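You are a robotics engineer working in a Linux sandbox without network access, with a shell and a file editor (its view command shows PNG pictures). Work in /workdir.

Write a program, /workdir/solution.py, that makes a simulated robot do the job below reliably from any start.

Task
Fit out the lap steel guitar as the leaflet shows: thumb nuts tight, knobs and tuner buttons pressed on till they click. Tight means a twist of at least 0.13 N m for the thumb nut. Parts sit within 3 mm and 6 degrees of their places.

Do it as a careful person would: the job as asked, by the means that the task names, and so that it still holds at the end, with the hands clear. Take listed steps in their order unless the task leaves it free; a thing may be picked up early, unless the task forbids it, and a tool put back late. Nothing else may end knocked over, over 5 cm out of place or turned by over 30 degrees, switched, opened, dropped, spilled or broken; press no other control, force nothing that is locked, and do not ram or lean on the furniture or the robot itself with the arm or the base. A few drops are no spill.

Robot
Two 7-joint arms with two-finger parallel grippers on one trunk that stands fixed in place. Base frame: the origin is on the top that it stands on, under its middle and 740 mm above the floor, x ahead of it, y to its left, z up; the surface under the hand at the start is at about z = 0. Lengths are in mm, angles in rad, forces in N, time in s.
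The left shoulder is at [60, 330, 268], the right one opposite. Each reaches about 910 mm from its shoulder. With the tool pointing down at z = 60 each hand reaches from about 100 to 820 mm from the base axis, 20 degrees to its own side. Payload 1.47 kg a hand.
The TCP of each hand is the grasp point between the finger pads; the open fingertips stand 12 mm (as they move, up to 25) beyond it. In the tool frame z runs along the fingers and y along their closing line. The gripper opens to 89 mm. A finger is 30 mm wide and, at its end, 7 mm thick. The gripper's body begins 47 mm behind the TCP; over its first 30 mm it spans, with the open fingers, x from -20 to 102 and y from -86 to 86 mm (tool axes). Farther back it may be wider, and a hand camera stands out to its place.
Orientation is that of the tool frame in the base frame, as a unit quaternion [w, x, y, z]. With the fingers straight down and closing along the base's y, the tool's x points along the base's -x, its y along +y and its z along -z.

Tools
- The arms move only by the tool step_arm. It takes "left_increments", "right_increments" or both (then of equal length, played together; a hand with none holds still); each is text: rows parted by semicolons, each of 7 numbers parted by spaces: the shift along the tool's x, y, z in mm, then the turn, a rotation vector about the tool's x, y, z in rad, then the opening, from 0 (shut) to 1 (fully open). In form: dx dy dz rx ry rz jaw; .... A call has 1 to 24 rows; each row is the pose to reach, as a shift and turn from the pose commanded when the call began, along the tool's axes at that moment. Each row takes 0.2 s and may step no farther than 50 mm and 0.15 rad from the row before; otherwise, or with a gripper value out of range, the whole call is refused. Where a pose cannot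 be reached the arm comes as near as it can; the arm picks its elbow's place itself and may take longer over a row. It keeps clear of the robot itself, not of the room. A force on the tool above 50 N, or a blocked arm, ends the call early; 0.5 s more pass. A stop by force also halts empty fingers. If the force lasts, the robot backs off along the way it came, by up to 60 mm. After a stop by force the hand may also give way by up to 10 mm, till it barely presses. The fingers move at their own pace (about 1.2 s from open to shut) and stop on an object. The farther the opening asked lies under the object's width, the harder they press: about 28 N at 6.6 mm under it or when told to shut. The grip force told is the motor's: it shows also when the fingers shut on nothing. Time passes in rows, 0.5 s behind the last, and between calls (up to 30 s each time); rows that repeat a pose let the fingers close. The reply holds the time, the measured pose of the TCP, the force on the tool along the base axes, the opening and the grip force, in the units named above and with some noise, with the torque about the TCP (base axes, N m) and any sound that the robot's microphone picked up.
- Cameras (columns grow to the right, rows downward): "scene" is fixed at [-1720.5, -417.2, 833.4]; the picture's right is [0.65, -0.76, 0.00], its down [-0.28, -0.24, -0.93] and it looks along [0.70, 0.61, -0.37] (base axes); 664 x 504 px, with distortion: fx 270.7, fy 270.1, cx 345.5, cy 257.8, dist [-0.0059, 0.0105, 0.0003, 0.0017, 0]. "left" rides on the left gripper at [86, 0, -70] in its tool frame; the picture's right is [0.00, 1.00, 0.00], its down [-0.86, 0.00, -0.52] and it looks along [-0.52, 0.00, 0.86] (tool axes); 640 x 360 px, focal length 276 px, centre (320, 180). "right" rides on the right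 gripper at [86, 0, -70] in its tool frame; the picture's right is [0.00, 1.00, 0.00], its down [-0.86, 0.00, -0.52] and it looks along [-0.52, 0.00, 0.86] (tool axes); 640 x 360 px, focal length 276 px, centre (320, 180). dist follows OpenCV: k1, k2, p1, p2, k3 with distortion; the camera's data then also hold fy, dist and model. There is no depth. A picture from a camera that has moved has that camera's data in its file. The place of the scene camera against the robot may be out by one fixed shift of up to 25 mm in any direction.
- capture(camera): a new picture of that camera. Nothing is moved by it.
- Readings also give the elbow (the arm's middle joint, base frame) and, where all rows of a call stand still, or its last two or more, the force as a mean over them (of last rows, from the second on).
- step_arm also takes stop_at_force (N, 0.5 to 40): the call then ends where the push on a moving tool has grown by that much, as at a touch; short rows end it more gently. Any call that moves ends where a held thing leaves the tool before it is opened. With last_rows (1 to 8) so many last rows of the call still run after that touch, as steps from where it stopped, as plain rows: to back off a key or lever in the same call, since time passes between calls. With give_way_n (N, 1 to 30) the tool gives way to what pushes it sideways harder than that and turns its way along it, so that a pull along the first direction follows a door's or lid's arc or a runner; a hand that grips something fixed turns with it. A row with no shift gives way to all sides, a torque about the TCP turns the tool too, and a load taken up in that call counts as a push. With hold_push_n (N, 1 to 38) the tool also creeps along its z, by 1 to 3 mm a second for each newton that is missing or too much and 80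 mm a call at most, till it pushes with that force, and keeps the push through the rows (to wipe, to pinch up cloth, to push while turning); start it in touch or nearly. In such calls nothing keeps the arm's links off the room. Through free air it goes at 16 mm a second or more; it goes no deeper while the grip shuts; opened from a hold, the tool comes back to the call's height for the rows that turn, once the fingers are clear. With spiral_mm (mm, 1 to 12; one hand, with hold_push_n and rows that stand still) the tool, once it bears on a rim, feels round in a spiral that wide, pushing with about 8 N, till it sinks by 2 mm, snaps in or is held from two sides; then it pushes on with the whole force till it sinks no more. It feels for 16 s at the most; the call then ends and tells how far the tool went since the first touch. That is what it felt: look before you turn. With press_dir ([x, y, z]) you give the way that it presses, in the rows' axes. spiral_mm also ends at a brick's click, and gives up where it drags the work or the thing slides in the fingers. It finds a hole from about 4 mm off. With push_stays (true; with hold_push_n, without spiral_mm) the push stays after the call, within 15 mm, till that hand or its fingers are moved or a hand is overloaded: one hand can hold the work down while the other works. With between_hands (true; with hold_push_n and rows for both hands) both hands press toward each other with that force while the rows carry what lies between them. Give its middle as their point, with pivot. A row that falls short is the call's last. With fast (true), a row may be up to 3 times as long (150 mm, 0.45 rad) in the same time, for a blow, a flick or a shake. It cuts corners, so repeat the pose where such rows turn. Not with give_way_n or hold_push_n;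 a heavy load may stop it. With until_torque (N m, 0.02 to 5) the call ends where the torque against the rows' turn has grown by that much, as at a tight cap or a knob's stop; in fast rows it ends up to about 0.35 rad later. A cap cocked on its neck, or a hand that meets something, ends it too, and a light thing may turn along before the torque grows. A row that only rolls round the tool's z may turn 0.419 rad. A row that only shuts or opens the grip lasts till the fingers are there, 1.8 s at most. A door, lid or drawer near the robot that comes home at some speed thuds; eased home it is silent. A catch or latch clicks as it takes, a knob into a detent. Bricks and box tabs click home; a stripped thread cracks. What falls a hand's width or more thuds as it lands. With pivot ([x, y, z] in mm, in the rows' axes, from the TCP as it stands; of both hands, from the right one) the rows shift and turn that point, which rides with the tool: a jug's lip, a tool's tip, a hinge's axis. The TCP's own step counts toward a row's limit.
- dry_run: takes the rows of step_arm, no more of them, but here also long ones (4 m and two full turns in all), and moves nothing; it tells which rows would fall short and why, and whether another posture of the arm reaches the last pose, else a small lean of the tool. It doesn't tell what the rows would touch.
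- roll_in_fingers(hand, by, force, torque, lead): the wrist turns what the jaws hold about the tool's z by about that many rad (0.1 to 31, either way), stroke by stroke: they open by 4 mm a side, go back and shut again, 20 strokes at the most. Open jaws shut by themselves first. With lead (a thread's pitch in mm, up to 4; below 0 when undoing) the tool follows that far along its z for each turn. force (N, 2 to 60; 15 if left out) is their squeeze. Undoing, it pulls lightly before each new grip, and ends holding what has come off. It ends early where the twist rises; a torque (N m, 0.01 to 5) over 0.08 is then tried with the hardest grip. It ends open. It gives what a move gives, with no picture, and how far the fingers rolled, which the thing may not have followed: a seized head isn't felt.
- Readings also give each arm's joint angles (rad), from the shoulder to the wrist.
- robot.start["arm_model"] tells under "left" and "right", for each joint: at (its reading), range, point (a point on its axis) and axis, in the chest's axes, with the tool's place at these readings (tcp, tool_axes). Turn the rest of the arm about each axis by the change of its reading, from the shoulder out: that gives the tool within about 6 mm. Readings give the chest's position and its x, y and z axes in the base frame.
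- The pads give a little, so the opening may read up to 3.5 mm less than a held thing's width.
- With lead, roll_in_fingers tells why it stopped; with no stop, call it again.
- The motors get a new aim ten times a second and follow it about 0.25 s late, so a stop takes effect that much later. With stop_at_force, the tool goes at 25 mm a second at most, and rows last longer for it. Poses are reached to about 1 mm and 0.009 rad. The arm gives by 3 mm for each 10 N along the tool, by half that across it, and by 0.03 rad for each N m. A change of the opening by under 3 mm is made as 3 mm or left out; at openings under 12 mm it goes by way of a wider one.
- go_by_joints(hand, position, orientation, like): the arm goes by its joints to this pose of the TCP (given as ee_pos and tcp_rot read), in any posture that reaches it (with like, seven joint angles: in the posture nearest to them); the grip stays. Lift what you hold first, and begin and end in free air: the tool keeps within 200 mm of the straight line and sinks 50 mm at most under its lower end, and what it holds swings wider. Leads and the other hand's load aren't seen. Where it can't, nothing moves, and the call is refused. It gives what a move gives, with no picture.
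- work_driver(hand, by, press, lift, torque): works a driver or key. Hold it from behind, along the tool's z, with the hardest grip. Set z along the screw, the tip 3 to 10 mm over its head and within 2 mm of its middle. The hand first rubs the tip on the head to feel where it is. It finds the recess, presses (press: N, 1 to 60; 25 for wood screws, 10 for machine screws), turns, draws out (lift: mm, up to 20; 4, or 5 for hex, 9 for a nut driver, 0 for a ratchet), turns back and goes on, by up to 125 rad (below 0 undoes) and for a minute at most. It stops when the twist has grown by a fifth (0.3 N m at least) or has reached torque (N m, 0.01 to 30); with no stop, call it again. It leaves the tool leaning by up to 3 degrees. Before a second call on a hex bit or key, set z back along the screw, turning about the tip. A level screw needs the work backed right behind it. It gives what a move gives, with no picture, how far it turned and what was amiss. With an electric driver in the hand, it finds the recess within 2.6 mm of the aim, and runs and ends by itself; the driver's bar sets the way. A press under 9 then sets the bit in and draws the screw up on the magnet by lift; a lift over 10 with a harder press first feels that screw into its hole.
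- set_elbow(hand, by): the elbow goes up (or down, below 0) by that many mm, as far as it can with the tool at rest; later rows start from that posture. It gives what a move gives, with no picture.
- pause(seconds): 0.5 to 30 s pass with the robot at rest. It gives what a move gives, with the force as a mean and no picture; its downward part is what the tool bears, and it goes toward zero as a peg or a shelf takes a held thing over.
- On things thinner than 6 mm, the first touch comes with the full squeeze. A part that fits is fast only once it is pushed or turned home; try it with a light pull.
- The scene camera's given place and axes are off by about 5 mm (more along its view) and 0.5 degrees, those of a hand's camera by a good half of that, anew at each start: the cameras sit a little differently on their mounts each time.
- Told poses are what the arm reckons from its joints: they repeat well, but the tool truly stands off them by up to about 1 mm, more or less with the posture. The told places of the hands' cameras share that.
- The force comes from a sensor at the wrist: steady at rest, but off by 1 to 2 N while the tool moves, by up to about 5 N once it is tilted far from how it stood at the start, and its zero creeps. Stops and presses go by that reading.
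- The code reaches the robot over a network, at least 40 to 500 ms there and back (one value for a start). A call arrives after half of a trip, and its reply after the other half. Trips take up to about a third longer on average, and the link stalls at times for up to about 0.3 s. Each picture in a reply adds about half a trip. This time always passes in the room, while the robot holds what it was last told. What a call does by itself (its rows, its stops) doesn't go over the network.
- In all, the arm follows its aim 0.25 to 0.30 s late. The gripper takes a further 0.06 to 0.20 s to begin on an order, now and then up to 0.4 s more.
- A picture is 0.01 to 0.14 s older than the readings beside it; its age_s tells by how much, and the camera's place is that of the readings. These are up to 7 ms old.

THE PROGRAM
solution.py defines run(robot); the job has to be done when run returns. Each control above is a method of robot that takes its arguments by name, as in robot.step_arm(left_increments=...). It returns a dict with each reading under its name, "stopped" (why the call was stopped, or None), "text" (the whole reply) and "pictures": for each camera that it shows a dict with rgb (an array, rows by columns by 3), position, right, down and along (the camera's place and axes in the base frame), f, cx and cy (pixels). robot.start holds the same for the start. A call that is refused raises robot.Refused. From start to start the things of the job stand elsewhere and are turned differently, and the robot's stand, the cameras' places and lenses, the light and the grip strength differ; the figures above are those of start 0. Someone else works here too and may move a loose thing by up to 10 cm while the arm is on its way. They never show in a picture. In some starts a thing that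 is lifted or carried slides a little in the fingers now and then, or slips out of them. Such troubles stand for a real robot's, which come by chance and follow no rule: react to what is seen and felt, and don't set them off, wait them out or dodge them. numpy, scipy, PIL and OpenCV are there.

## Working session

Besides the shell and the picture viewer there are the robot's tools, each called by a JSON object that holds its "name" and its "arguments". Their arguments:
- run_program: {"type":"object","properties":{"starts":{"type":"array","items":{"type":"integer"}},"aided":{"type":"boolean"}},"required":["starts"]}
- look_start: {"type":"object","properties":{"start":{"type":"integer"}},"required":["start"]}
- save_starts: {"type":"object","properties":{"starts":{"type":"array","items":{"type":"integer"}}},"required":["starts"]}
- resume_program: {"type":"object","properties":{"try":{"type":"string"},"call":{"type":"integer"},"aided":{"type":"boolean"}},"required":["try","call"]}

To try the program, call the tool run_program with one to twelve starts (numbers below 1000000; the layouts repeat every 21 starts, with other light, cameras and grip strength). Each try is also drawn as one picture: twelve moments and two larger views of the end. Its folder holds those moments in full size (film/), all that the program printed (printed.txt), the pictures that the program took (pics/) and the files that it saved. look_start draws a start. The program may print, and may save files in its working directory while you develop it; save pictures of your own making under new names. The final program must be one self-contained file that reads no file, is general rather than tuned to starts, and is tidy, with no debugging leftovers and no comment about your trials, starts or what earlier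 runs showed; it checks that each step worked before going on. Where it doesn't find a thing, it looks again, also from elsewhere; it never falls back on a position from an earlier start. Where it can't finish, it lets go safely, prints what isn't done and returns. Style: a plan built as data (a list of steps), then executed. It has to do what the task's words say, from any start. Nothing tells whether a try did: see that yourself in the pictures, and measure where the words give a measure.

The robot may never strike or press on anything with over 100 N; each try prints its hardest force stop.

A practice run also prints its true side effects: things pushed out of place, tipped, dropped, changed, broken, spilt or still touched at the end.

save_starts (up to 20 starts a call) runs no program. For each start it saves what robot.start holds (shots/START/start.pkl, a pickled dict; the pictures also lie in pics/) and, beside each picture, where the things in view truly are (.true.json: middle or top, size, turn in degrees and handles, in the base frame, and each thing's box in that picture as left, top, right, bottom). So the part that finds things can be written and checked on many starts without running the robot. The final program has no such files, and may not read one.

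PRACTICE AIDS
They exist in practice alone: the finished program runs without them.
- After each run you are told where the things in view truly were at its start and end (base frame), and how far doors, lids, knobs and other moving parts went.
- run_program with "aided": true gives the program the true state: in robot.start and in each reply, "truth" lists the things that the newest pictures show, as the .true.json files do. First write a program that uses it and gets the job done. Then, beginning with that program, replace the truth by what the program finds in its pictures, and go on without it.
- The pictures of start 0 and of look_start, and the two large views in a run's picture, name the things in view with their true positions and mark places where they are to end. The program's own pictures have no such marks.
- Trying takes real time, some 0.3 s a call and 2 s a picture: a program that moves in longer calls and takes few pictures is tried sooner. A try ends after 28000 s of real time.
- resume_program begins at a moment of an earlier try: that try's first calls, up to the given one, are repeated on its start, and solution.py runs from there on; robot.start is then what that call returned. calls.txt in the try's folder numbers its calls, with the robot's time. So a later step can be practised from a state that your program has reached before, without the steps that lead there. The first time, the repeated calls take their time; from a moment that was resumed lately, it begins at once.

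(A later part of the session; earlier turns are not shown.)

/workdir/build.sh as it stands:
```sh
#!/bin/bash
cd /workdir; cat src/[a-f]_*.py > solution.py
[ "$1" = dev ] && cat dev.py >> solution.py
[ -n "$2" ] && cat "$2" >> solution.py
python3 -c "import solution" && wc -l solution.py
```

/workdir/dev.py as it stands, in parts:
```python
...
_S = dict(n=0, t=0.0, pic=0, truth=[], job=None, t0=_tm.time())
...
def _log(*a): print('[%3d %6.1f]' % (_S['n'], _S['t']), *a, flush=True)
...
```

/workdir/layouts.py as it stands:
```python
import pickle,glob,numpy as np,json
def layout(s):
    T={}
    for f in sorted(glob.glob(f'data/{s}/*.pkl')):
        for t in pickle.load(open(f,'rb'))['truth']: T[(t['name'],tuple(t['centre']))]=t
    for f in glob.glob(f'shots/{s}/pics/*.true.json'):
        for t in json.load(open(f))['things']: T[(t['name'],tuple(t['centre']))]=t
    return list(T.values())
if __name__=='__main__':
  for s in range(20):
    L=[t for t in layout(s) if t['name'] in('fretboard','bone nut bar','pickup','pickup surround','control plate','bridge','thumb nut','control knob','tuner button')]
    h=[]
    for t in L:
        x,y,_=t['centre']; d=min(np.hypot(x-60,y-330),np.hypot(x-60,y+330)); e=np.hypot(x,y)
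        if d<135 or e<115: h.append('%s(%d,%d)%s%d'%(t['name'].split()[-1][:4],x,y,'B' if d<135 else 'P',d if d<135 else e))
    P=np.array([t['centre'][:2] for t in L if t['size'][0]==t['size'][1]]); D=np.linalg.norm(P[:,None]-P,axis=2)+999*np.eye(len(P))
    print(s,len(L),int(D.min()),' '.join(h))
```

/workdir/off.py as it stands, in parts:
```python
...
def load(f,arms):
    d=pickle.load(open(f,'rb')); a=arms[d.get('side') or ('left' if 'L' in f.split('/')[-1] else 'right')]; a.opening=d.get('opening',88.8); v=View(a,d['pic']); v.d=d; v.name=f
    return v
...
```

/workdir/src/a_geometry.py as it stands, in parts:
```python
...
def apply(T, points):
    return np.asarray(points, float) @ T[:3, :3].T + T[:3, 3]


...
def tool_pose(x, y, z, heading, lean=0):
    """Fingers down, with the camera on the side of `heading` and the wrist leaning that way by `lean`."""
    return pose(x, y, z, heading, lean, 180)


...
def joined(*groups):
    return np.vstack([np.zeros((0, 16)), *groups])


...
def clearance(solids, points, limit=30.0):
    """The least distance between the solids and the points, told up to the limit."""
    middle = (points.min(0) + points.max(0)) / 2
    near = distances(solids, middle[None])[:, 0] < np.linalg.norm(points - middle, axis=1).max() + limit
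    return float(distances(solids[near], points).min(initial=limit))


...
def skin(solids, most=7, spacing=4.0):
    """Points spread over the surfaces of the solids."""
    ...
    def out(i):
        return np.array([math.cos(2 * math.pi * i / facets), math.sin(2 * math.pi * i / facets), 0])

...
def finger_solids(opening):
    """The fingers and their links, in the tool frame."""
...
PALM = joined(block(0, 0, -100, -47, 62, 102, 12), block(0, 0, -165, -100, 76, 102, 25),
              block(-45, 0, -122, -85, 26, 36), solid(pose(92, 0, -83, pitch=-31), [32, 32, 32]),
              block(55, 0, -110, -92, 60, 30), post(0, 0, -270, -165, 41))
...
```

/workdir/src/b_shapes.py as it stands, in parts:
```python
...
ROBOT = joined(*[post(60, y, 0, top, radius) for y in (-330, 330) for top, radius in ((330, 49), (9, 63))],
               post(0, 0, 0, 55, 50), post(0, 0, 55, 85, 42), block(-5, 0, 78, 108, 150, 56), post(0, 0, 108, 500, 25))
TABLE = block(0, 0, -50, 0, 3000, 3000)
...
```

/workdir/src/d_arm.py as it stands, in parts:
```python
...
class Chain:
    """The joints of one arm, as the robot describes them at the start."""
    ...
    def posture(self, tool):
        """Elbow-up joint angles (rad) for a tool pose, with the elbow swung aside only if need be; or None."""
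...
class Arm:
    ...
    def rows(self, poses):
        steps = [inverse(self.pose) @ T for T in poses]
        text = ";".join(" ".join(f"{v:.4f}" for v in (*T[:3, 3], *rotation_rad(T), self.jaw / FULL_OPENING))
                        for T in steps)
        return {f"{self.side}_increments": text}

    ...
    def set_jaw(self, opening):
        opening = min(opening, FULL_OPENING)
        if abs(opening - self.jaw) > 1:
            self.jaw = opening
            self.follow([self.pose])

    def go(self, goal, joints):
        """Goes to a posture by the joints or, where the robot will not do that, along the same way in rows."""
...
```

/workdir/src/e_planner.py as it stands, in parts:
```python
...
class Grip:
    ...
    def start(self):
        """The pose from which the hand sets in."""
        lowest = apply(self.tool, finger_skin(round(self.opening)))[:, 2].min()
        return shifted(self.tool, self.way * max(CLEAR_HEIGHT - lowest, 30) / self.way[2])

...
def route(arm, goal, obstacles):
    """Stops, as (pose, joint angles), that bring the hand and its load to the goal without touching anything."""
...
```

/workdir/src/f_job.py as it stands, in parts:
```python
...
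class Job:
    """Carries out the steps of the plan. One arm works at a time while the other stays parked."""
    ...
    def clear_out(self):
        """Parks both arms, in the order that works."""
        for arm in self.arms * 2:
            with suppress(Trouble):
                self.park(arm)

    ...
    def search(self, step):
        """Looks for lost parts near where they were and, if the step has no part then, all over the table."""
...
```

```bash
cd /workdir && grep -E "dry_run" runs/026_start18/printed.txt | sed -n '1,2p'; grep -n -E "^\[(41[0-9]|46[0-9]|47[0-9]|48[0-9]) " runs/026_start18/printed.txt | grep -v in_place | cut -c1-260; cat x_ref.py; grep -h "dry_run" runs/*/printed.txt | grep -o "posture.*" | sed 's/[0-9.-]\+/N/g' | sort | uniq -c | sort -rn | head
```

```text
[140  206.5]   ~ dry_run right hand would fall short: row 8, 9 (row 8: the arm would meet the robot's body; short by 9.0 mm and 0.0 rad; no clear posture reaches the last pose from here; it does with the tool turned by [0.035, 0.227, 0.14] rad about the base axes)
[152  225.5]   ~ dry_run right hand would fall short: row 8, 9 (row 8: the arm would meet the robot's body; short by 11.0 mm and 0.0 rad; no clear posture reaches the last pose from here; it does with the tool turned by [0.035, 0.227, 0.122] rad about the base axes)
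232:[412  576.3]   ~ step_arm heard: snap
233:[412  576.3]       press (294.4 362.7 92.2 y15.1 t179.4) [-6.4  0.4 28.6]
234:[415  578.4]     see body fit 0.77 share 1.43 d [-0.19 -0.27 -0.13] [-0.    0.    0.04] 
235:[415  578.4]   follow_body (321.9 4.6 0.2 y-0.1 t0.0)  
237:[415  578.4]   carry_out the tuner button at (-28, 357) on the body True  ======== real 523 s (cpu 3.3)
238:[415  578.4]   choose left tuner button at (15.0 201.9 0.0 y-0.0 t0.0) tool (9.7 192.7 30.7 y-120.0 t155.0) lean 25 w 16 open 32 RELAY 1 
239:[417  580.7] REFUSED go_by_joints it found no way there; nothing moved
240:[418  588.0]   ~ step_arm left hand out of reach, approached as far as the arm can: row 6 (row 6: the arm would meet the robot's body; short by 8.0 mm and 0.07 rad)
241:[418  588.0]   ! go a pose was out of reach
242:[418  588.0]   ! take a pose was out of reach
260:[461  648.6]     see body fit 0.84 share 0.95 d [-0.15  0.13 -0.23] [-0.01  0.   -0.  ] 
261:[461  648.6]   follow_body (321.9 5.0 -0.0 y-0.0 t0.0)  
263:[467  656.2]   ~ step_arm heard: snap
264:[467  656.2]       press (294.5 326.2 92.3 y-60.2 t179.9) [-6.5  2.  19.2]
265:[470  658.1]     see body fit 0.85 share 0.99 d [ 0.31 -0.21  0.07] [ 0.    0.   -0.04] 
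266:[470  658.1]   follow_body (322.2 4.8 0.0 y-0.0 t0.0)  
268:[470  658.1]   carry_out the tuner button at (-28, 321) on the body True  ======== real 590 s (cpu 9.7)
269:[470  658.1]   choose left tuner button at (29.7 247.1 -0.0 y0.0 t0.0) tool (19.6 237.0 30.1 y-135.0 t145.0) lean 35 w 16 open 32 RELAY 1 
270:[470  658.1]   ! take there is no clear way for the hand
272:[473  662.5] REFUSED go_by_joints it found no way there; nothing moved
273:[473  666.0]   go left (37.8 233.0 128.6 y-60.0 t165.0) wanted [ 1.23 -1.37  0.3   3.12  0.35  1.64  0.19] got [ 1.43 -1.33  0.1   3.13  0.19  1.59  0.37] (38.0 233.7 128.2 y-60.0 t165.0) 
274:[475  666.0] REFUSED go_by_joints it found no way there; nothing moved
275:[477  670.1] REFUSED go_by_joints it found no way there; nothing moved
276:[478  678.8]   ~ step_arm left hand out of reach, approached as far as the arm can: row 9 (row 9: the arm would meet the robot's body; short by 5.0 mm and 0.017 rad)
277:[478  678.8]   ! go a pose was out of reach
278:[478  678.8]   candidates tuner button 2 views: (29.5 247.5 0.2 y-0.5 t1.3) ev0.81(f0.81 s1.95 c0.87) err[-0.4  0.3 -0.3] tilt 0 ; (-21.2 304.1 40.6 y82.0 t87.5) ev0.19(f0.62 s0.86 c1.00) err[-41.8  55.8  31. ] tilt 0 ; (20.0 311.4 5.6 y-58.6 t91.6) ev0.08
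279:[478  678.8]   add tuner button (29.7 247.3 0.0 y-0.5 t0.0) loose 
280:[478  678.8]   choose left tuner button at (29.7 247.3 0.0 y-0.5 t0.0) tool (36.8 234.8 30.1 y-60.5 t145.0) lean 35 w 16 open 32 RELAY 1 
281:[481  686.9]     find tuner button 1 (29.7 247.3 0.0 y-0.5 t0.0) 0.79(f0.79 s0.92 c0.53) err[-0.3  0.3 -0.5] tilt 0
282:[485  693.3]     find tuner button 1 (29.7 247.2 -0.1 y-0.5 t0.0) 0.78(f0.78 s0.84 c0.50) err[-0.3  0.2 -0.6] tilt 0
283:[487  696.9]   take True opening 15.6 
284:[488  696.9]     see tuner button fit 0.90 share 0.65 d [ 0.03 -0.17 -0.37] [ 0.03 -2.3  -0.04] err[ 0.7 -0.4  0. ] tilt 0
def _ref(self):
    L, R = self.arms; self.clear_out()
    def attempt(arm, t):
        T = tool_pose(*t)
        try:
            stops = route(arm, T, joined(ROBOT, TABLE))
            for i, stop in enumerate(stops):
                try: arm.go(*stop)
                except Trouble:
                    r = arm.robot.dry_run(**arm.rows([stop[0]]))
                    _log('FAILED leg', i, len(stops), 'from', _p(arm.pose), arm.joints, 'to', _p(stop[0]), stop[1], r['text'][:500]); return
            _log('ok', t, len(stops), arm.joints)
        except Trouble as e: _log('no route', t, e)
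    P = (260, -540, 260, -40, 0)
    for t in [(118, 157, 100, 90), P, (95, 158, 100, 90), (300, -100, 110, 0), (121, 205, 100, 75), (168, -215, 110, 90.6, 20), (118, 157, 100, 90), (168, -215, 110, 90.6, 20), (250, 0, 110, 60), (118, 157, 100, 90),
              P, (210, 285, 100, 90), P, (115, -78, 105, -60, 25), (350, -330, 110, 0), (-20, -159, 105, 120, 25), (350, -330, 110, 0), (200, 40, 100, 75), P]: attempt(R, t)
    return []
Job.work = _ref
     21 posture reaches the last pose from here; it does with the tool turned by [N, N, N] rad about the base axes)
      1 posture reaches the last pose from here)
```

```bash
cd /workdir && cat > x_guard.py <<'E'
import re as _re
def _guard(self):
    L, R = self.arms; self.clear_out(); out = []
    rng = np.random.default_rng(int(L.joints.sum()*1000) % 1000 + int(R.robot.start['left_ee_pos'][0]))
    arm = R if R.robot.start['left_ee_pos'][0] < 360 else L
    print('arm', arm.side)
    S = arm.chain.shoulder; raw = arm.robot.r
    for az in (-40, 0, 30, 60, 90, 115):
        az = az * arm.chain.sign
        u = np.array([math.cos(math.radians(az)), math.sin(math.radians(az))])
        T = tool_pose(*(S[:2] + 230 * u), 170, az)
        try:
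            for stop in route(arm, T, joined(ROBOT, TABLE)): arm.go(*stop)
        except Trouble as e: _log('no', e); continue
        for i in range(70):
            rel = rng.uniform(-130, 130) if i % 3 else rng.choice([0, 90, -90]); lean = rng.choice([0, 10, 15, 20, 25, 30, 35, -10, -20, 45]); z = rng.choice([25, 32, 45, 70, 110]); op = rng.choice([0, 32, 45, 88.8])
            ds = np.linspace(200, 68, 23)
            poses = [tool_pose(*(S[:2] + 200 * u), z + 40, az + rel, lean)] + [tool_pose(*(S[:2] + d * u), z, az + rel, lean) for d in ds]
            jaw, arm.jaw = arm.jaw, op
            t0 = _tm.time(); r = raw.dry_run(**arm.rows(poses)); arm.jaw = jaw
            out.append(dict(side=arm.side, az=az, rel=rel, lean=lean, z=z, op=op, ds=ds, text=r['text'], dt=_tm.time() - t0, opening=arm.opening))
            if _tm.time() - _S['t0'] > 900: break
        _pk.dump(out, open('guard.pkl', 'wb')); _log(az, len(out), _tm.time() - _S['t0'])
        arm.set_jaw([32, 88.8, 0][len(out) // 70 % 3])
Job.work = _guard
E
./build.sh dev x_guard.py; python3 - <<'E'
import pickle,glob
for f in sorted(glob.glob('/workdir/shots/*/start.pkl')):
    s=pickle.load(open(f,'rb')); print(f.split('/')[-2], s['left_ee_pos'][0], end=' | ')
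E
```

```text
1901 solution.py
0 351.9 | 1 379.7 | 10 462.5 | 11 460.9 | 12 389.7 | 13 385.5 | 14 389.0 | 15 433.8 | 16 461.4 | 17 462.5 | 18 444.7 | 19 462.1 | 2 408.8 | 3 416.4 | 4 439.2 | 5 344.1 | 6 408.6 | 7 369.9 | 8 463.0 | 9 375.3 | 
```

{"name": "run_program", "arguments": {"starts": [0,3], "aided": true}}

```text
start 0: the program ran to its end; ended at 166 s after 364 calls; force stops 0; side effects: none; picture: runs/027_start0/film.png
truly, at the start (base frame, mm): fretboard middle [260.0, 235.0, 15.0], turned -90.0 degrees; pickup middle [246.0, -41.0, 15.0], turned -8.0 degrees; pickup surround middle [226.0, -165.0, 5.0], turned 6.0 degrees; control plate middle [118.0, -142.0, 14.0], turned -66.0 degrees; bridge middle [259.0, -269.0, 9.0], turned 1.0 degrees; lap steel body middle [372.0, 55.0, 30.0], turned -90.0 degrees; leaflet middle [597.0, 153.0, 133.0], turned -89.0 degrees; long batten rest middle [260.0, 235.0, 6.0], turned -90.0 degrees; tin of wax middle [330.0, -470.0, 16.0], turned -90.0 degrees; short batten rest middle [118.0, -142.0, 6.0], turned -66.0 degrees
truly, at the end (base frame, mm): fretboard middle [260.0, 235.0, 15.0], turned -90.0 degrees; pickup middle [246.0, -41.0, 15.0], turned -8.0 degrees; pickup surround middle [226.0, -165.0, 5.0], turned 6.0 degrees; control plate middle [118.0, -142.0, 14.0], turned -66.0 degrees; bridge middle [259.0, -269.0, 9.0], turned 1.0 degrees; thumb nut middle [213.0, -318.0, 7.0], turned -128.0 degrees; short batten rest middle [118.0, -142.0, 6.0], turned -66.0 degrees; packet of strings middle [330.0, 570.0, 9.0], turned -82.0 degrees; long batten rest middle [260.0, 235.0, 6.0], turned -90.0 degrees; tin of wax middle [330.0, -470.0, 16.0], turned -90.0 degrees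; banded pack of coasters middle [340.0, 870.0, 12.0], turned -90.0 degrees; lap steel body middle [372.0, 55.0, 30.0], turned -90.0 degrees
arm right
[  3    8.7] -40 70 35.4694287776947
[  4   38.2] 0 140 65.91995978355408
[  6   68.9] 30 210 99.7592146396637
[  8   99.8] 60 280 132.9189395904541
[ 10  131.2] 90 350 166.8742835521698
[ 13  162.3] REFUSED go_by_joints it found no way there; nothing moved
[ 13  165.4]   ~ step_arm right hand out of reach, approached as far as the arm can: row 9 (row 9: the arm would meet the robot's body; short by 8.0 mm and 0.035 rad)
[ 13  165.4]   ! go a pose was out of reach
[ 13  165.4] no a pose was out of reach
Not done: the fretboard at (0, 32) on the body.
Not done: the bone nut bar at (0, 245) on the body.
Not done: the pickup at (0, -273) on the body.
Not done: the control plate at (64, -247) on the body.
Not done: the pickup surround at (0, -273) on the body.
Not done: the bridge at (0, -337) on the body.
Not done: the thumb nut at (-30, -337) on the body.
Not done: the thumb nut at (30, -337) on the body.
Not done: the control knob at (64, -217) on the body.
Not done: the control knob at (64, -277) on the body.
Not done: the tuner button at (28, 357) on the body.
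Not done: the tuner button at (28, 321) on the body.
Not done: the tuner button at (28, 285) on the body.
Not done: the tuner button at (-28, 357) on the body.
Not done: the tuner button at (-28, 321) on the body.
Not done: the tuner button at (-28, 285) on the body.
[ 13  165.4] end; real 170 s

start 3: the program ran to its end; ended at 47 s after 364 calls; force stops 0; side effects: none; picture: runs/027_start3/film.png
truly, at the start (base frame, mm): fretboard middle [210.0, 285.0, 15.0], turned -90.0 degrees; bone nut bar middle [127.0, 116.0, 12.0], turned 21.0 degrees; pickup middle [188.0, 11.0, 15.0], turned 7.0 degrees; pickup surround middle [184.0, -96.0, 5.0], turned 8.0 degrees; control plate middle [90.0, -118.0, 14.0], turned -79.0 degrees; bridge middle [199.0, -252.0, 9.0], turned 9.0 degrees; lap steel body middle [322.0, 105.0, 30.0], turned -90.0 degrees; leaflet middle [525.0, 242.0, 133.0], turned -92.0 degrees; packet of strings middle [280.0, 620.0, 9.0], turned -82.0 degrees
truly, at the end (base frame, mm): fretboard middle [210.0, 285.0, 15.0], turned -90.0 degrees; bone nut bar middle [127.0, 116.0, 12.0], turned 21.0 degrees; pickup middle [188.0, 11.0, 15.0], turned 7.0 degrees; pickup surround middle [184.0, -96.0, 5.0], turned 8.0 degrees; control plate middle [90.0, -118.0, 14.0], turned -79.0 degrees; bridge middle [199.0, -252.0, 9.0], turned 9.0 degrees; thumb nut middle [49.0, -242.0, 7.0], turned -83.0 degrees; long batten rest middle [210.0, 285.0, 6.0], turned -90.0 degrees; tin of wax middle [280.0, -420.0, 16.0], turned -90.0 degrees; lap steel body middle [322.0, 105.0, 30.0], turned -90.0 degrees; short batten rest middle [90.0, -118.0, 6.0], turned -79.0 degrees
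arm left
[  3    8.8] 40 70 27.276697158813477
[  4   14.6] 0 140 48.81213450431824
[  6   22.1] -30 210 71.94720554351807
[  8   29.4] -60 280 96.40456628799438
[ 10   36.9] -90 350 119.93046927452087
[ 13   44.1] REFUSED go_by_joints it found no way there; nothing moved
[ 13   46.5]   ~ step_arm left hand out of reach, approached as far as the arm can: row 9 (row 9: the arm would meet the robot's body; short by 6.0 mm and 0.017 rad)
[ 13   46.5]   ! go a pose was out of reach
[ 13   46.5] no a pose was out of reach
Not done: the fretboard at (0, 32) on the body.
Not done: the bone nut bar at (0, 245) on the body.
Not done: the pickup at (0, -273) on the body.
Not done: the control plate at (64, -247) on the body.
Not done: the pickup surround at (0, -273) on the body.
Not done: the bridge at (0, -337) on the body.
Not done: the thumb nut at (-30, -337) on the body.
Not done: the thumb nut at (30, -337) on the body.
Not done: the control knob at (64, -217) on the body.
Not done: the control knob at (64, -277) on the body.
Not done: the tuner button at (28, 357) on the body.
Not done: the tuner button at (28, 321) on the body.
Not done: the tuner button at (28, 285) on the body.
Not done: the tuner button at (-28, 357) on the body.
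Not done: the tuner button at (-28, 321) on the body.
Not done: the tuner button at (-28, 285) on the body.
[ 13   46.5] end; real 123 s
```

```bash
cd /workdir && python3 - <<'E'
import pickle,re,collections
for run in ('027_start0','027_start3'):
    D=pickle.load(open(f'runs/{run}/guard.pkl','rb')); print(len(D))
    for d in D[:4]+D[150:153]: print({k:(round(float(v),1) if k!='side' else v) for k,v in d.items() if k not in('text','ds')}, d['text'][:420])
    print(collections.Counter(re.sub(r'[-0-9.]+','N',m) for d in D for m in re.findall(r'\(row \d+: ([^;]*);',d['text'])))
E
```

```text
350
{'side': 'right', 'az': -40.0, 'rel': 0.0, 'lean': 30.0, 'z': 110.0, 'op': 88.8, 'dt': 0.4, 'opening': 88.8} right hand would fall short: row 23, 24 (row 23: the arm would meet the robot's body; short by 4.0 mm and 0.0 rad; no clear posture reaches the last pose from here)
{'side': 'right', 'az': -40.0, 'rel': -88.2, 'lean': 10.0, 'z': 45.0, 'op': 88.8, 'dt': 0.4, 'opening': 88.8} right hand would fall short: row 8, 9, 10, 11, 12, 13, 14, 15, 16, 17, 18, 19, 20, 21, 22, 23, 24 (row 8: the arm would meet the robot's body; short by 6.0 mm and 0.0 rad; no clear posture reaches the last pose from here)
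{'side': 'right', 'az': -40.0, 'rel': 107.9, 'lean': 25.0, 'z': 70.0, 'op': 88.8, 'dt': 0.5, 'opening': 88.8} right hand would fall short: row 9, 10, 11, 12, 13, 14, 15, 16, 17, 18, 19, 20, 21, 22, 23, 24 (row 9: the arm would meet the robot's body; short by 8.0 mm and 0.0 rad; no clear posture reaches the last pose from here)
{'side': 'right', 'az': -40.0, 'rel': 0.0, 'lean': 0.0, 'z': 45.0, 'op': 45.0, 'dt': 0.3, 'opening': 88.8} right hand would fall short: row 7, 8, 9, 10, 11, 12, 13, 14, 15, 16, 17, 18, 19, 20, 21, 22, 23, 24 (row 7: the arm would meet the robot's body; short by 5.0 mm and 0.0 rad; no clear posture reaches the last pose from here)
{'side': 'right', 'az': 30.0, 'rel': -80.3, 'lean': 10.0, 'z': 25.0, 'op': 45.0, 'dt': 0.4, 'opening': 0.0} right hand would fall short: row 8, 9, 10, 11, 12, 13, 14, 15, 16, 17, 18, 19, 20, 21, 22, 23, 24 (row 8: the arm would meet the robot's body; short by 6.0 mm and 0.0 rad; no clear posture reaches the last pose from here)
{'side': 'right', 'az': 30.0, 'rel': -112.1, 'lean': 20.0, 'z': 25.0, 'op': 88.8, 'dt': 0.5, 'opening': 0.0} right hand would fall short: row 5, 6, 7, 8, 9, 10, 11, 12, 13, 14, 15, 16, 17, 18, 19, 20, 21, 22, 23, 24 (row 5: joint 4 at its end (1 is at the shoulder); short by 8.0 mm and 0.0 rad; no clear posture reaches the last pose from here)
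{'side': 'right', 'az': 30.0, 'rel': 0.0, 'lean': 10.0, 'z': 110.0, 'op': 0.0, 'dt': 0.4, 'opening': 0.0} right hand would fall short: row 18, 19, 20, 21, 22, 23, 24 (row 18: the arm would meet the robot's body; short by 6.0 mm and 0.0 rad; no clear posture reaches the last pose from here)
Counter({"the arm would meet the robot's body": 257, 'joint N, N at its end (N is at the shoulder)': 56, 'joint N at its end (N is at the shoulder)': 37})
350
{'side': 'left', 'az': 40.0, 'rel': -90.0, 'lean': 20.0, 'z': 45.0, 'op': 45.0, 'dt': 0.4, 'opening': 88.8} left hand would fall short: row 10, 11, 12, 13, 14, 15, 16, 17, 18, 19, 20, 21, 22, 23, 24 (row 10: the arm would meet the robot's body; short by 7.0 mm and 0.0 rad; no clear posture reaches the last pose from here)
{'side': 'left', 'az': 40.0, 'rel': 75.3, 'lean': 25.0, 'z': 45.0, 'op': 45.0, 'dt': 0.3, 'opening': 88.8} left hand would fall short: row 12, 13, 14, 15, 16, 17, 18, 19, 20, 21, 22, 23, 24 (row 12: the arm would meet the robot's body; short by 5.0 mm and 0.0 rad; no clear posture reaches the last pose from here)
{'side': 'left', 'az': 40.0, 'rel': -26.3, 'lean': 20.0, 'z': 32.0, 'op': 0.0, 'dt': 0.3, 'opening': 88.8} left hand would fall short: row 18, 19, 20, 21, 22, 23, 24 (row 18: the arm would meet the robot's body; short by 8.0 mm and 0.0 rad; no clear posture reaches the last pose from here)
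{'side': 'left', 'az': 40.0, 'rel': 90.0, 'lean': 35.0, 'z': 70.0, 'op': 45.0, 'dt': 0.4, 'opening': 88.8} left hand would fall short: row 12, 13, 14, 15, 16, 17, 18, 19, 20, 21, 22, 23, 24 (row 12: the arm would meet the robot's body; short by 6.0 mm and 0.0 rad; no clear posture reaches the last pose from here)
{'side': 'left', 'az': -30.0, 'rel': 10.8, 'lean': 45.0, 'z': 70.0, 'op': 0.0, 'dt': 0.3, 'opening': 0.0} left hand would fall short: row 18, 19, 20, 21, 22, 23, 24 (row 18: the arm would meet the robot's body; short by 7.0 mm and 0.0 rad; no clear posture reaches the last pose from here)
{'side': 'left', 'az': -30.0, 'rel': 75.9, 'lean': 30.0, 'z': 45.0, 'op': 88.8, 'dt': 0.7, 'opening': 0.0} left hand would fall short: row 15, 16, 17, 18, 19, 20, 21, 22, 23, 24 (row 15: the arm would meet the robot's body; short by 6.0 mm and 0.0 rad; no clear posture reaches the last pose from here)
{'side': 'left', 'az': -30.0, 'rel': 0.0, 'lean': 0.0, 'z': 25.0, 'op': 45.0, 'dt': 0.2, 'opening': 0.0} left hand would fall short: row 7, 8, 9, 10, 11, 12, 13, 14, 15, 16, 17, 18, 19, 20, 21, 22, 23, 24 (row 7: joint 4 at its end (1 is at the shoulder); short by 6.0 mm and 0.0 rad; no clear posture reaches the last pose from here)
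Counter({"the arm would meet the robot's body": 255, 'joint N, N at its end (N is at the shoulder)': 57, 'joint N at its end (N is at the shoulder)': 38})
```

```bash
cd /workdir && cat > t_guard.py <<'E'
from off import *
import re
st=pickle.load(open('shots/0/start.pkl','rb')); CH={s:Chain(st,s) for s in('left','right')}
B=[]
for run in ('027_start0','027_start3'):
    for d in pickle.load(open(f'runs/{run}/guard.pkl','rb')):
        m=re.search(r'\(row (\d+): ([^;]*); short by ([0-9.]+) mm and ([0-9.]+)',d['text'])
        row=int(m[1]); d['why']='body' if 'body' in m[2] else m[2][:12]; d['row']=row; d['short']=float(m[3]); d['rad']=float(m[4])
        if row<3: continue
        d['d']=d['ds'][row-2]+min(d['short'],9); ch=CH[d['side']]; az=math.radians(d['az']); S=ch.shoulder
        d['T']=tool_pose(S[0]+d['d']*math.cos(az),S[1]+d['d']*math.sin(az),d['z'],d['az']+d['rel'],d['lean']); d['S']=S; B.append(d)
if __name__=='__main__':
  print(len(B),'rows<3:',700-len(B))
  from collections import Counter; print(Counter(d['why'] for d in B))
  class A: pass
  rows=[]
  for d in B:
    P=apply(d['T'],[[0,0,-h] for h in(0,50,100,150,200,247)]); r=np.linalg.norm(P[:,:2]-d['S'][:2],axis=1); w=np.linalg.norm(P[-1]-d['S'])
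    a=A(); a.chain=CH[d['side']]; q=a.chain.posture(d['T'])
    rows.append((d['why'],abs(d['rel']),d['lean'],d['z'],d['op'],d['opening'],d['az']*CH[d['side']].sign,r,w,q))
  for x in sorted(rows,key=lambda x:(x[0],round(x[1]/30),x[2]))[::7]: print('%-12s rel %3d lean %3d z %3d op %2d/%2d az %3d'%x[:7],x[7].round(),'%d'%x[8],None if x[9] is None else x[9][[2,3,5]])
E
python3 t_guard.py; python3 - <<'E'
import pickle,numpy as np
np.set_printoptions(suppress=True,precision=2)
s=pickle.load(open('/workdir/shots/0/start.pkl','rb')); m=s['arm_model']['right']; print(np.array(m['range']).T)
E
```

```text
620 rows<3: 80
Counter({'body': 481, 'joint 2, 4 a': 80, 'joint 4 at i': 55, 'joint 4, 7 a': 3, 'joint 1, 4 a': 1})
body         rel   0 lean   0 z  45 op 45/88 az -40 [175. 175. 175. 175. 175. 175.] 176 None
body         rel  13 lean  10 z  25 op 45/88 az -40 [134. 142. 151. 159. 168. 176.] 175 None
body         rel   0 lean  15 z  32 op 45/88 az   0 [113. 126. 139. 152. 165. 177.] 176 None
body         rel   0 lean  15 z  32 op 45/88 az  90 [110. 123. 136. 149. 162. 174.] 173 None
body         rel   0 lean  15 z 110 op  0/88 az  90 [102. 115. 128. 141. 154. 166.] 184 [0.7  3.11 1.64]
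body         rel   0 lean  20 z  25 op  0/ 0 az  30 [ 95. 112. 129. 146. 163. 179.] 179 None
body         rel   3 lean  25 z  32 op  0/32 az  60 [ 95. 116. 137. 158. 179. 199.] 199 [1.1  3.11 1.22]
body         rel   9 lean  25 z  32 op 45/88 az  90 [ 86. 107. 128. 149. 170. 190.] 190 None
body         rel   0 lean  30 z  45 op 32/88 az   0 [ 88. 113. 138. 163. 188. 212.] 211 [0.   3.11 1.07]
body         rel   0 lean  35 z 110 op 45/88 az -40 [ 78. 107. 135. 164. 193. 220.] 224 [0.   3.   1.46]
body         rel  13 lean  35 z 110 op  0/32 az  60 [ 97. 125. 153. 182. 210. 237.] 241 [0.   2.95 1.41]
body         rel   0 lean  35 z 110 op 88/88 az  90 [ 75. 104. 132. 161. 190. 217.] 221 [0.   3.01 1.47]
body         rel   2 lean  45 z  32 op  0/88 az   0 [ 90. 125. 161. 196. 231. 265.] 271 [0.   2.9  1.09]
body         rel   0 lean  45 z  70 op 32/32 az  60 [106. 141. 177. 212. 247. 281.] 281 [0.   2.84 1.27]
body         rel  20 lean  15 z  70 op 88/32 az  60 [ 99. 111. 124. 136. 149. 160.] 165 None
body         rel  32 lean  20 z  25 op 45/ 0 az  30 [101. 116. 131. 147. 163. 178.] 178 None
body         rel  30 lean  20 z  45 op  0/32 az  60 [102. 117. 133. 148. 164. 180.] 180 None
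body         rel  43 lean  25 z 110 op 32/88 az -40 [119. 135. 152. 171. 189. 208.] 217 [0.   3.04 1.35]
body         rel  17 lean  30 z  45 op 45/88 az -40 [ 92. 116. 141. 165. 190. 213.] 213 [0.   3.1  1.07]
body         rel  23 lean  35 z  32 op 32/ 0 az  30 [100. 127. 154. 182. 210. 237.] 239 [0.   3.02 1.  ]
body         rel  23 lean  45 z 110 op 32/ 0 az  30 [ 98. 131. 165. 200. 234. 267.] 267 [0.   2.85 1.45]
body         rel  19 lean  45 z  32 op 45/88 az  90 [ 99. 133. 167. 202. 237. 270.] 276 [0.   2.88 1.09]
body         rel  63 lean -10 z  45 op  0/88 az  90 [194. 190. 187. 184. 181. 179.] 180 None
body         rel  45 lean   0 z  25 op 88/88 az   0 [181. 181. 181. 181. 181. 181.] 181 None
body         rel  48 lean  10 z  25 op  0/32 az  60 [146. 152. 158. 164. 171. 177.] 177 None
body         rel  53 lean  15 z  32 op 88/88 az   0 [135. 143. 152. 161. 171. 180.] 180 None
body         rel  53 lean  20 z  45 op 32/ 0 az  30 [102. 113. 126. 139. 153. 167.] 167 None
body         rel  63 lean  20 z 110 op 45/32 az  60 [109. 118. 128. 140. 152. 165.] 180 [-0.7   3.1   1.78]
body         rel  46 lean  25 z  70 op 45/ 0 az  30 [104. 119. 136. 154. 173. 191.] 193 [-0.7   3.12  1.4 ]
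body         rel  55 lean  30 z 110 op 45/88 az   0 [126. 142. 159. 179. 200. 220.] 227 [0.   3.01 1.35]
body         rel  71 lean  35 z  45 op 45/88 az   0 [142. 153. 169. 188. 209. 230.] 230 [0.   3.04 1.  ]
body         rel  61 lean  35 z  70 op 32/88 az   0 [139. 155. 174. 195. 219. 241.] 241 [0.   2.99 1.14]
body         rel  54 lean  45 z  45 op  0/88 az   0 [136. 159. 186. 216. 247. 277.] 281 [0.   2.86 1.12]
body         rel  57 lean  45 z 110 op 45/ 0 az  30 [ 93. 116. 144. 174. 207. 238.] 238 [0.   2.95 1.46]
body         rel  94 lean -20 z 110 op 45/32 az  60 [131. 133. 138. 144. 152. 161.] 177 [0.7  3.12 1.79]
body         rel  90 lean -20 z  32 op 32/32 az  60 [158. 159. 162. 166. 172. 179.] 179 None
body         rel  90 lean -10 z  32 op  0/88 az   0 [174. 174. 175. 176. 177. 179.] 179 None
body         rel  90 lean -10 z  25 op 32/ 0 az  30 [175. 175. 176. 177. 178. 180.] 180 None
body         rel  90 lean   0 z  25 op 45/ 0 az  30 [181. 181. 181. 181. 181. 181.] 181 None
body         rel  90 lean   0 z  32 op 88/88 az   0 [174. 174. 174. 174. 174. 174.] 174 None
body         rel  90 lean   0 z 110 op 32/88 az  90 [154. 154. 154. 154. 154. 154.] 177 None
body         rel  97 lean  10 z  25 op 32/88 az   0 [182. 181. 180. 180. 181. 181.] 181 None
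body         rel  89 lean  10 z 110 op  0/88 az -40 [157. 157. 158. 159. 161. 163.] 183 None
body         rel  90 lean  10 z  32 op  0/88 az  90 [175. 175. 176. 177. 178. 180.] 180 None
body         rel  90 lean  15 z  25 op  0/88 az   0 [170. 170. 172. 174. 178. 182.] 181 None
body         rel  94 lean  20 z 110 op  0/88 az -40 [156. 156. 157. 161. 166. 172.] 187 [-0.7   3.1   1.66]
body         rel  86 lean  20 z  70 op 45/88 az   0 [156. 158. 162. 167. 174. 182.] 185 [1.1  3.1  1.81]
body         rel  90 lean  20 z  32 op  0/88 az  90 [158. 159. 162. 166. 172. 179.] 179 None
body         rel  98 lean  20 z 110 op 88/88 az -40 [159. 157. 158. 160. 163. 168.] 184 [-0.7   3.11  1.67]
body         rel  82 lean  20 z  45 op 45/ 0 az  30 [140. 143. 148. 155. 164. 173.] 173 None
body         rel  98 lean  25 z  25 op 45/32 az  60 [158. 156. 157. 161. 167. 175.] 176 None
body         rel  90 lean  25 z  25 op  0/88 az -40 [158. 159. 164. 170. 179. 189.] 190 [1.1  3.12 1.24]
body         rel  90 lean  25 z 110 op  0/88 az   0 [151. 152. 157. 164. 173. 184.] 195 [-0.3   3.11  1.4 ]
body         rel  90 lean  25 z 110 op 88/88 az  90 [149. 150. 155. 162. 171. 182.] 193 [-0.3   3.12  1.41]
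body         rel  90 lean  30 z  25 op  0/32 az  60 [138. 140. 147. 157. 170. 185.] 187 None
body         rel  90 lean  30 z  25 op  0/88 az  90 [154. 156. 162. 171. 184. 197.] 199 [0.7  3.12 0.99]
body         rel  75 lean  30 z  45 op 88/ 0 az  30 [128. 136. 148. 163. 181. 198.] 198 [0.7  3.12 1.2 ]
body         rel  90 lean  35 z  45 op  0/88 az -40 [157. 160. 167. 179. 194. 211.] 212 [0.   3.1  0.95]
body         rel  94 lean  35 z  32 op 88/ 0 az  30 [136. 137. 143. 155. 171. 189.] 191 [1.1  3.11 1.39]
body         rel  90 lean  35 z  70 op 45/88 az   0 [148. 151. 159. 171. 187. 205.] 204 [0.   3.12 1.12]
body         rel  83 lean  45 z  25 op 88/88 az   0 [149. 157. 172. 192. 216. 241.] 250 [0.   2.96 0.98]
body         rel  90 lean  45 z  45 op  0/32 az  60 [142. 146. 159. 177. 200. 225.] 230 [0.   3.03 1.06]
body         rel  90 lean  45 z  70 op 32/32 az  60 [130. 135. 148. 168. 192. 218.] 218 [0.   3.06 1.21]
body         rel 118 lean -20 z  25 op 45/88 az -40 [128. 137. 147. 159. 172. 184.] 184 None
body         rel 107 lean -10 z 110 op 45/88 az   0 [140. 143. 146. 150. 154. 159.] 180 None
body         rel 127 lean   0 z  32 op 88/88 az   0 [180. 180. 180. 180. 180. 180.] 180 None
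body         rel 106 lean  15 z  25 op 45/88 az  90 [188. 185. 182. 181. 181. 181.] 180 None
body         rel 108 lean  25 z  70 op 45/88 az  90 [176. 171. 168. 167. 170. 174.] 176 None
body         rel 106 lean  45 z  45 op 88/88 az   0 [180. 173. 174. 181. 195. 212.] 217 [0.   3.06 0.99]
joint 2, 4 a rel   0 lean -10 z 110 op 88/88 az -40 [186. 177. 169. 160. 151. 143.] 166 None
joint 2, 4 a rel   0 lean   0 z 110 op  0/32 az  60 [129. 129. 129. 129. 129. 129.] 156 None
joint 2, 4 a rel  16 lean   0 z  70 op  0/88 az   0 [159. 159. 159. 159. 159. 159.] 166 None
joint 2, 4 a rel  16 lean   0 z  45 op 45/ 0 az  30 [170. 170. 170. 170. 170. 170.] 171 None
joint 2, 4 a rel  57 lean -20 z  70 op 88/88 az -40 [196. 187. 180. 174. 169. 166.] 169 None
joint 2, 4 a rel  62 lean -10 z 110 op 32/88 az  90 [157. 153. 150. 147. 144. 142.] 165 None
joint 2, 4 a rel  51 lean   0 z  70 op 32/88 az   0 [159. 159. 159. 159. 159. 159.] 166 None
joint 2, 4 a rel  88 lean -10 z  70 op 45/ 0 az  30 [153. 153. 154. 155. 156. 158.] 164 None
joint 2, 4 a rel  90 lean   0 z  70 op 88/88 az -40 [159. 159. 159. 159. 159. 159.] 166 None
joint 2, 4 a rel  90 lean  15 z  45 op 45/88 az  90 [156. 157. 158. 161. 164. 169.] 169 None
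joint 2, 4 a rel 107 lean   0 z  70 op 88/88 az  90 [159. 159. 159. 159. 159. 159.] 166 None
joint 2, 4 a rel 114 lean  25 z  70 op 45/88 az -40 [176. 168. 163. 161. 161. 164.] 165 None
joint 4 at i rel   0 lean  25 z  25 op 45/88 az   0 [ 97. 118. 139. 160. 182. 201.] 202 [1.1  3.11 1.12]
joint 4 at i rel  40 lean  10 z  70 op  0/88 az   0 [124. 131. 138. 145. 152. 159.] 165 None
joint 4 at i rel  54 lean   0 z  32 op  0/88 az -40 [176. 176. 176. 176. 176. 176.] 176 None
joint 4 at i rel  90 lean -10 z  45 op 45/88 az   0 [170. 170. 171. 172. 174. 175.] 176 None
joint 4 at i rel  90 lean   0 z  32 op 32/ 0 az  30 [176. 176. 176. 176. 176. 176.] 176 None
joint 4 at i rel  91 lean  10 z  45 op 45/ 0 az  30 [170. 170. 170. 171. 173. 174.] 175 None
joint 4 at i rel  99 lean  15 z  25 op 88/32 az  60 [176. 174. 174. 174. 175. 177.] 177 None
joint 4 at i rel 107 lean  25 z  45 op 88/88 az  90 [171. 166. 163. 163. 166. 171.] 171 None
[[-3.05 -2.02 -3.05 -0.05 -3.05 -1.66 -3.05]
 [ 3.05  2.06  3.05  3.16  3.05  3.11  3.05]]
```

```bash
cd /workdir && cat > t_guard2.py <<'E'
from t_guard import *
rows=[]
for d in B:
    if d['why']!='body': continue
    T=d['T']; ch=CH[d['side']]; w=np.linalg.norm(apply(T,[0,0,-247])-ch.shoulder)
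    if w<200: continue
    col=ROBOT[np.abs(ROBOT[:,10]-ch.shoulder[1])<20]
    F=finger_solids(d['opening']); out=[]
    for sol in (F[[0,3]],F[[1,4]],F[[2,5]],PALM[:1],PALM[1:2],PALM[2:3],PALM[3:5]):
        out.append(clearance(col[:1],apply(T,skin(sol,8,3)),200))
    fl=clearance(col[1:],apply(T,skin(F,8,3)),200)
    rows.append((d['side'][0],d['az']*ch.sign,d['rel']*ch.sign,d['lean'],d['z'],d['opening'],d['d'],np.array(out+[fl]).round(),w))
print(len(rows))
for x in sorted(rows,key=lambda x:(round(abs(x[2])/45),x[1]))[::3]: print('%s az %3d rel %4d lean %3d z %3d op %2d d %3d'%x[:7],x[7],'%d'%x[8])
pickle.dump(rows,open('/tmp/g.pkl','wb'))
E
python3 t_guard2.py
```

```text
159
r az -40 rel    0 lean  30 z 110 op 88 d  78 [25. 29. 42. 26. 46. 21. 96. 89.] 209
r az -40 rel    0 lean  35 z 110 op 88 d  78 [ 24.  29.  44.  31.  55.  30. 102.  88.] 224
r az -40 rel   12 lean  45 z  25 op 88 d  98 [ 31.  38.  57.  58.  90.  66. 129.  25.] 279
l az -40 rel    0 lean  35 z 110 op 88 d  78 [ 25.  29.  44.  31.  55.  30. 102.  88.] 224
l az -40 rel   -1 lean  45 z 110 op 88 d  76 [ 22.  28.  46.  38.  71.  46. 110.  86.] 251
l az -40 rel   20 lean  35 z 110 op 88 d  99 [ 25.  31.  48.  45.  71.  46. 118.  90.] 241
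r az   0 rel   10 lean  25 z  70 op 88 d  99 [ 34.  38.  52.  40.  56.  31. 110.  59.] 204
r az   0 rel    0 lean  45 z  32 op 88 d  88 [ 33.  39.  57.  50.  83.  58. 122.  31.] 269
l az   0 rel    0 lean  45 z 110 op 88 d  76 [ 23.  29.  46.  38.  71.  46. 110.  86.] 251
r az  30 rel   -3 lean  35 z  70 op  0 d 109 [ 34.  39.  54.  61.  86.  61. 133.  52.] 250
r az  30 rel    2 lean  35 z  32 op  0 d 100 [ 25.  31.  45.  52.  77.  52. 124.  16.] 243
l az  30 rel    0 lean  25 z 110 op  0 d  98 [ 25.  29.  42.  41.  57.  32. 110.  82.] 212
l az  30 rel    0 lean  25 z  45 op  0 d 106 [ 33.  37.  50.  49.  65.  40. 118.  28.] 210
l az  30 rel    0 lean  25 z  32 op  0 d  99 [ 26.  30.  43.  42.  58.  33. 111.  14.] 203
r az  60 rel  -13 lean  45 z  70 op 32 d 109 [ 29.  36.  52.  68. 101.  76. 140.  49.] 282
r az  60 rel   19 lean  25 z 110 op 32 d  93 [ 15.  19.  31.  31.  47.  23. 101.  78.] 205
r az  60 rel    0 lean  35 z  25 op 32 d  90 [ 17.  22.  38.  43.  67.  42. 114.   5.] 235
l az  60 rel    0 lean  45 z  32 op 32 d  98 [ 23.  30.  47.  60.  93.  68. 132.  18.] 279
r az  90 rel    0 lean  45 z 110 op 88 d  76 [ 23.  29.  46.  39.  71.  46. 110.  86.] 251
l az  90 rel    0 lean  35 z 110 op 88 d  75 [22. 27. 41. 28. 52. 27. 99. 87.] 221
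r az -40 rel  -63 lean  25 z  70 op 88 d 133 [ 30.  28.  34.  41.  56.  60. 110.  55.] 204
r az -40 rel  -57 lean  35 z  25 op 88 d 126 [ 24.  24.  35.  44.  69.  63. 119.  17.] 238
l az -40 rel   42 lean  45 z  32 op 88 d 128 [ 34.  39.  54.  66. 100.  84. 142.  32.] 289
l az -40 rel   54 lean  25 z  70 op 88 d 134 [ 34.  33.  43.  46.  64.  61. 119.  58.] 214
r az   0 rel  -39 lean  35 z 110 op 88 d 116 [ 25.  29.  43.  48.  74.  57. 124.  89.] 246
r az   0 rel   61 lean  35 z 110 op 88 d 127 [ 24.  23.  33.  42.  66.  63. 116.  87.] 235
l az   0 rel  -55 lean  30 z 110 op 88 d 126 [ 25.  25.  35.  41.  63.  58. 115.  89.] 227
l az   0 rel  -61 lean  35 z  70 op 88 d 139 [ 36.  35.  44.  54.  77.  75. 127.  57.] 241
r az  30 rel  -33 lean  25 z  70 op  0 d 104 [ 31.  32.  40.  32.  50.  31. 105.  48.] 201
r az  30 rel   30 lean  45 z  32 op  0 d 103 [ 27.  30.  47.  52.  86.  64. 126.  20.] 275
l az  30 rel   28 lean  45 z  25 op  0 d  97 [ 20.  24.  41.  48.  82.  59. 122.  11.] 272
l az  30 rel  -57 lean  45 z 110 op  0 d  93 [26. 24. 21. 21. 55. 42. 98. 76.] 238
r az  60 rel  -42 lean  35 z 110 op 32 d 101 [ 17.  18.  31.  32.  58.  42. 108.  76.] 230
l az  60 rel   43 lean  45 z 110 op 32 d 100 [ 15.  17.  31.  40.  73.  56. 115.  75.] 257
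l az  60 rel   30 lean  25 z 110 op 32 d  96 [15. 17. 29. 26. 44. 24. 99. 77.] 204
l az  60 rel  -41 lean  30 z  32 op 32 d 104 [ 21.  21.  34.  31.  53.  37. 106.  11.] 213
l az  90 rel  -52 lean  35 z  32 op 88 d 120 [ 20.  22.  33.  42.  68.  58. 117.  20.] 236
r az -40 rel   90 lean  35 z  32 op 88 d 163 [ 62.  57.  35.  64.  71.  96. 116.  46.] 218
r az -40 rel  -90 lean  30 z  45 op 88 d 158 [ 57.  52.  28.  58.  64.  91. 109.  47.] 200
l az -40 rel  -90 lean  35 z  70 op 88 d 146 [ 46.  41.  20.  47.  56.  79. 101.  53.] 203
l az -40 rel  -94 lean  35 z  25 op 88 d 158 [ 57.  52.  25.  58.  62.  90. 106.  39.] 207
l az -40 rel   73 lean  45 z 110 op 88 d 131 [ 27.  25.  30.  44.  70.  72. 114.  85.] 247
r az   0 rel  -71 lean  30 z  32 op 88 d 142 [ 38.  35.  37.  48.  64.  73. 115.  31.] 216
r az   0 rel  -71 lean  35 z  45 op 88 d 142 [ 38.  35.  39.  51.  70.  76. 119.  38.] 230
r az   0 rel   83 lean  45 z  25 op 88 d 149 [ 48.  43.  37.  54.  73.  86. 117.  32.] 250
l az   0 rel  -69 lean  45 z  45 op 88 d 140 [ 36.  34.  41.  55.  82.  83. 126.  36.] 263
l az   0 rel   81 lean  35 z 110 op 88 d 136 [ 34.  29.  23.  40.  54.  69. 102.  86.] 214
r az  30 rel   85 lean  45 z  45 op  0 d 122 [65. 60. 20. 27. 48. 59. 92. 50.] 226
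l az  30 rel  -90 lean  45 z  70 op  0 d 127 [71. 66. 21. 29. 46. 61. 90. 66.] 217
r az  60 rel   90 lean  45 z  32 op 32 d 129 [57. 52. 17. 31. 48. 64. 92. 38.] 225
l az  60 rel  -90 lean  45 z  70 op 32 d 130 [58. 53. 18. 32. 49. 64. 92. 55.] 218
l az  60 rel  -77 lean  45 z  45 op 32 d 130 [ 55.  50.  32.  40.  64.  70. 108.  43.] 244
r az  90 rel  -98 lean  35 z  25 op 88 d 160 [ 59.  53.  23.  58.  60.  91. 102.  40.] 200
```

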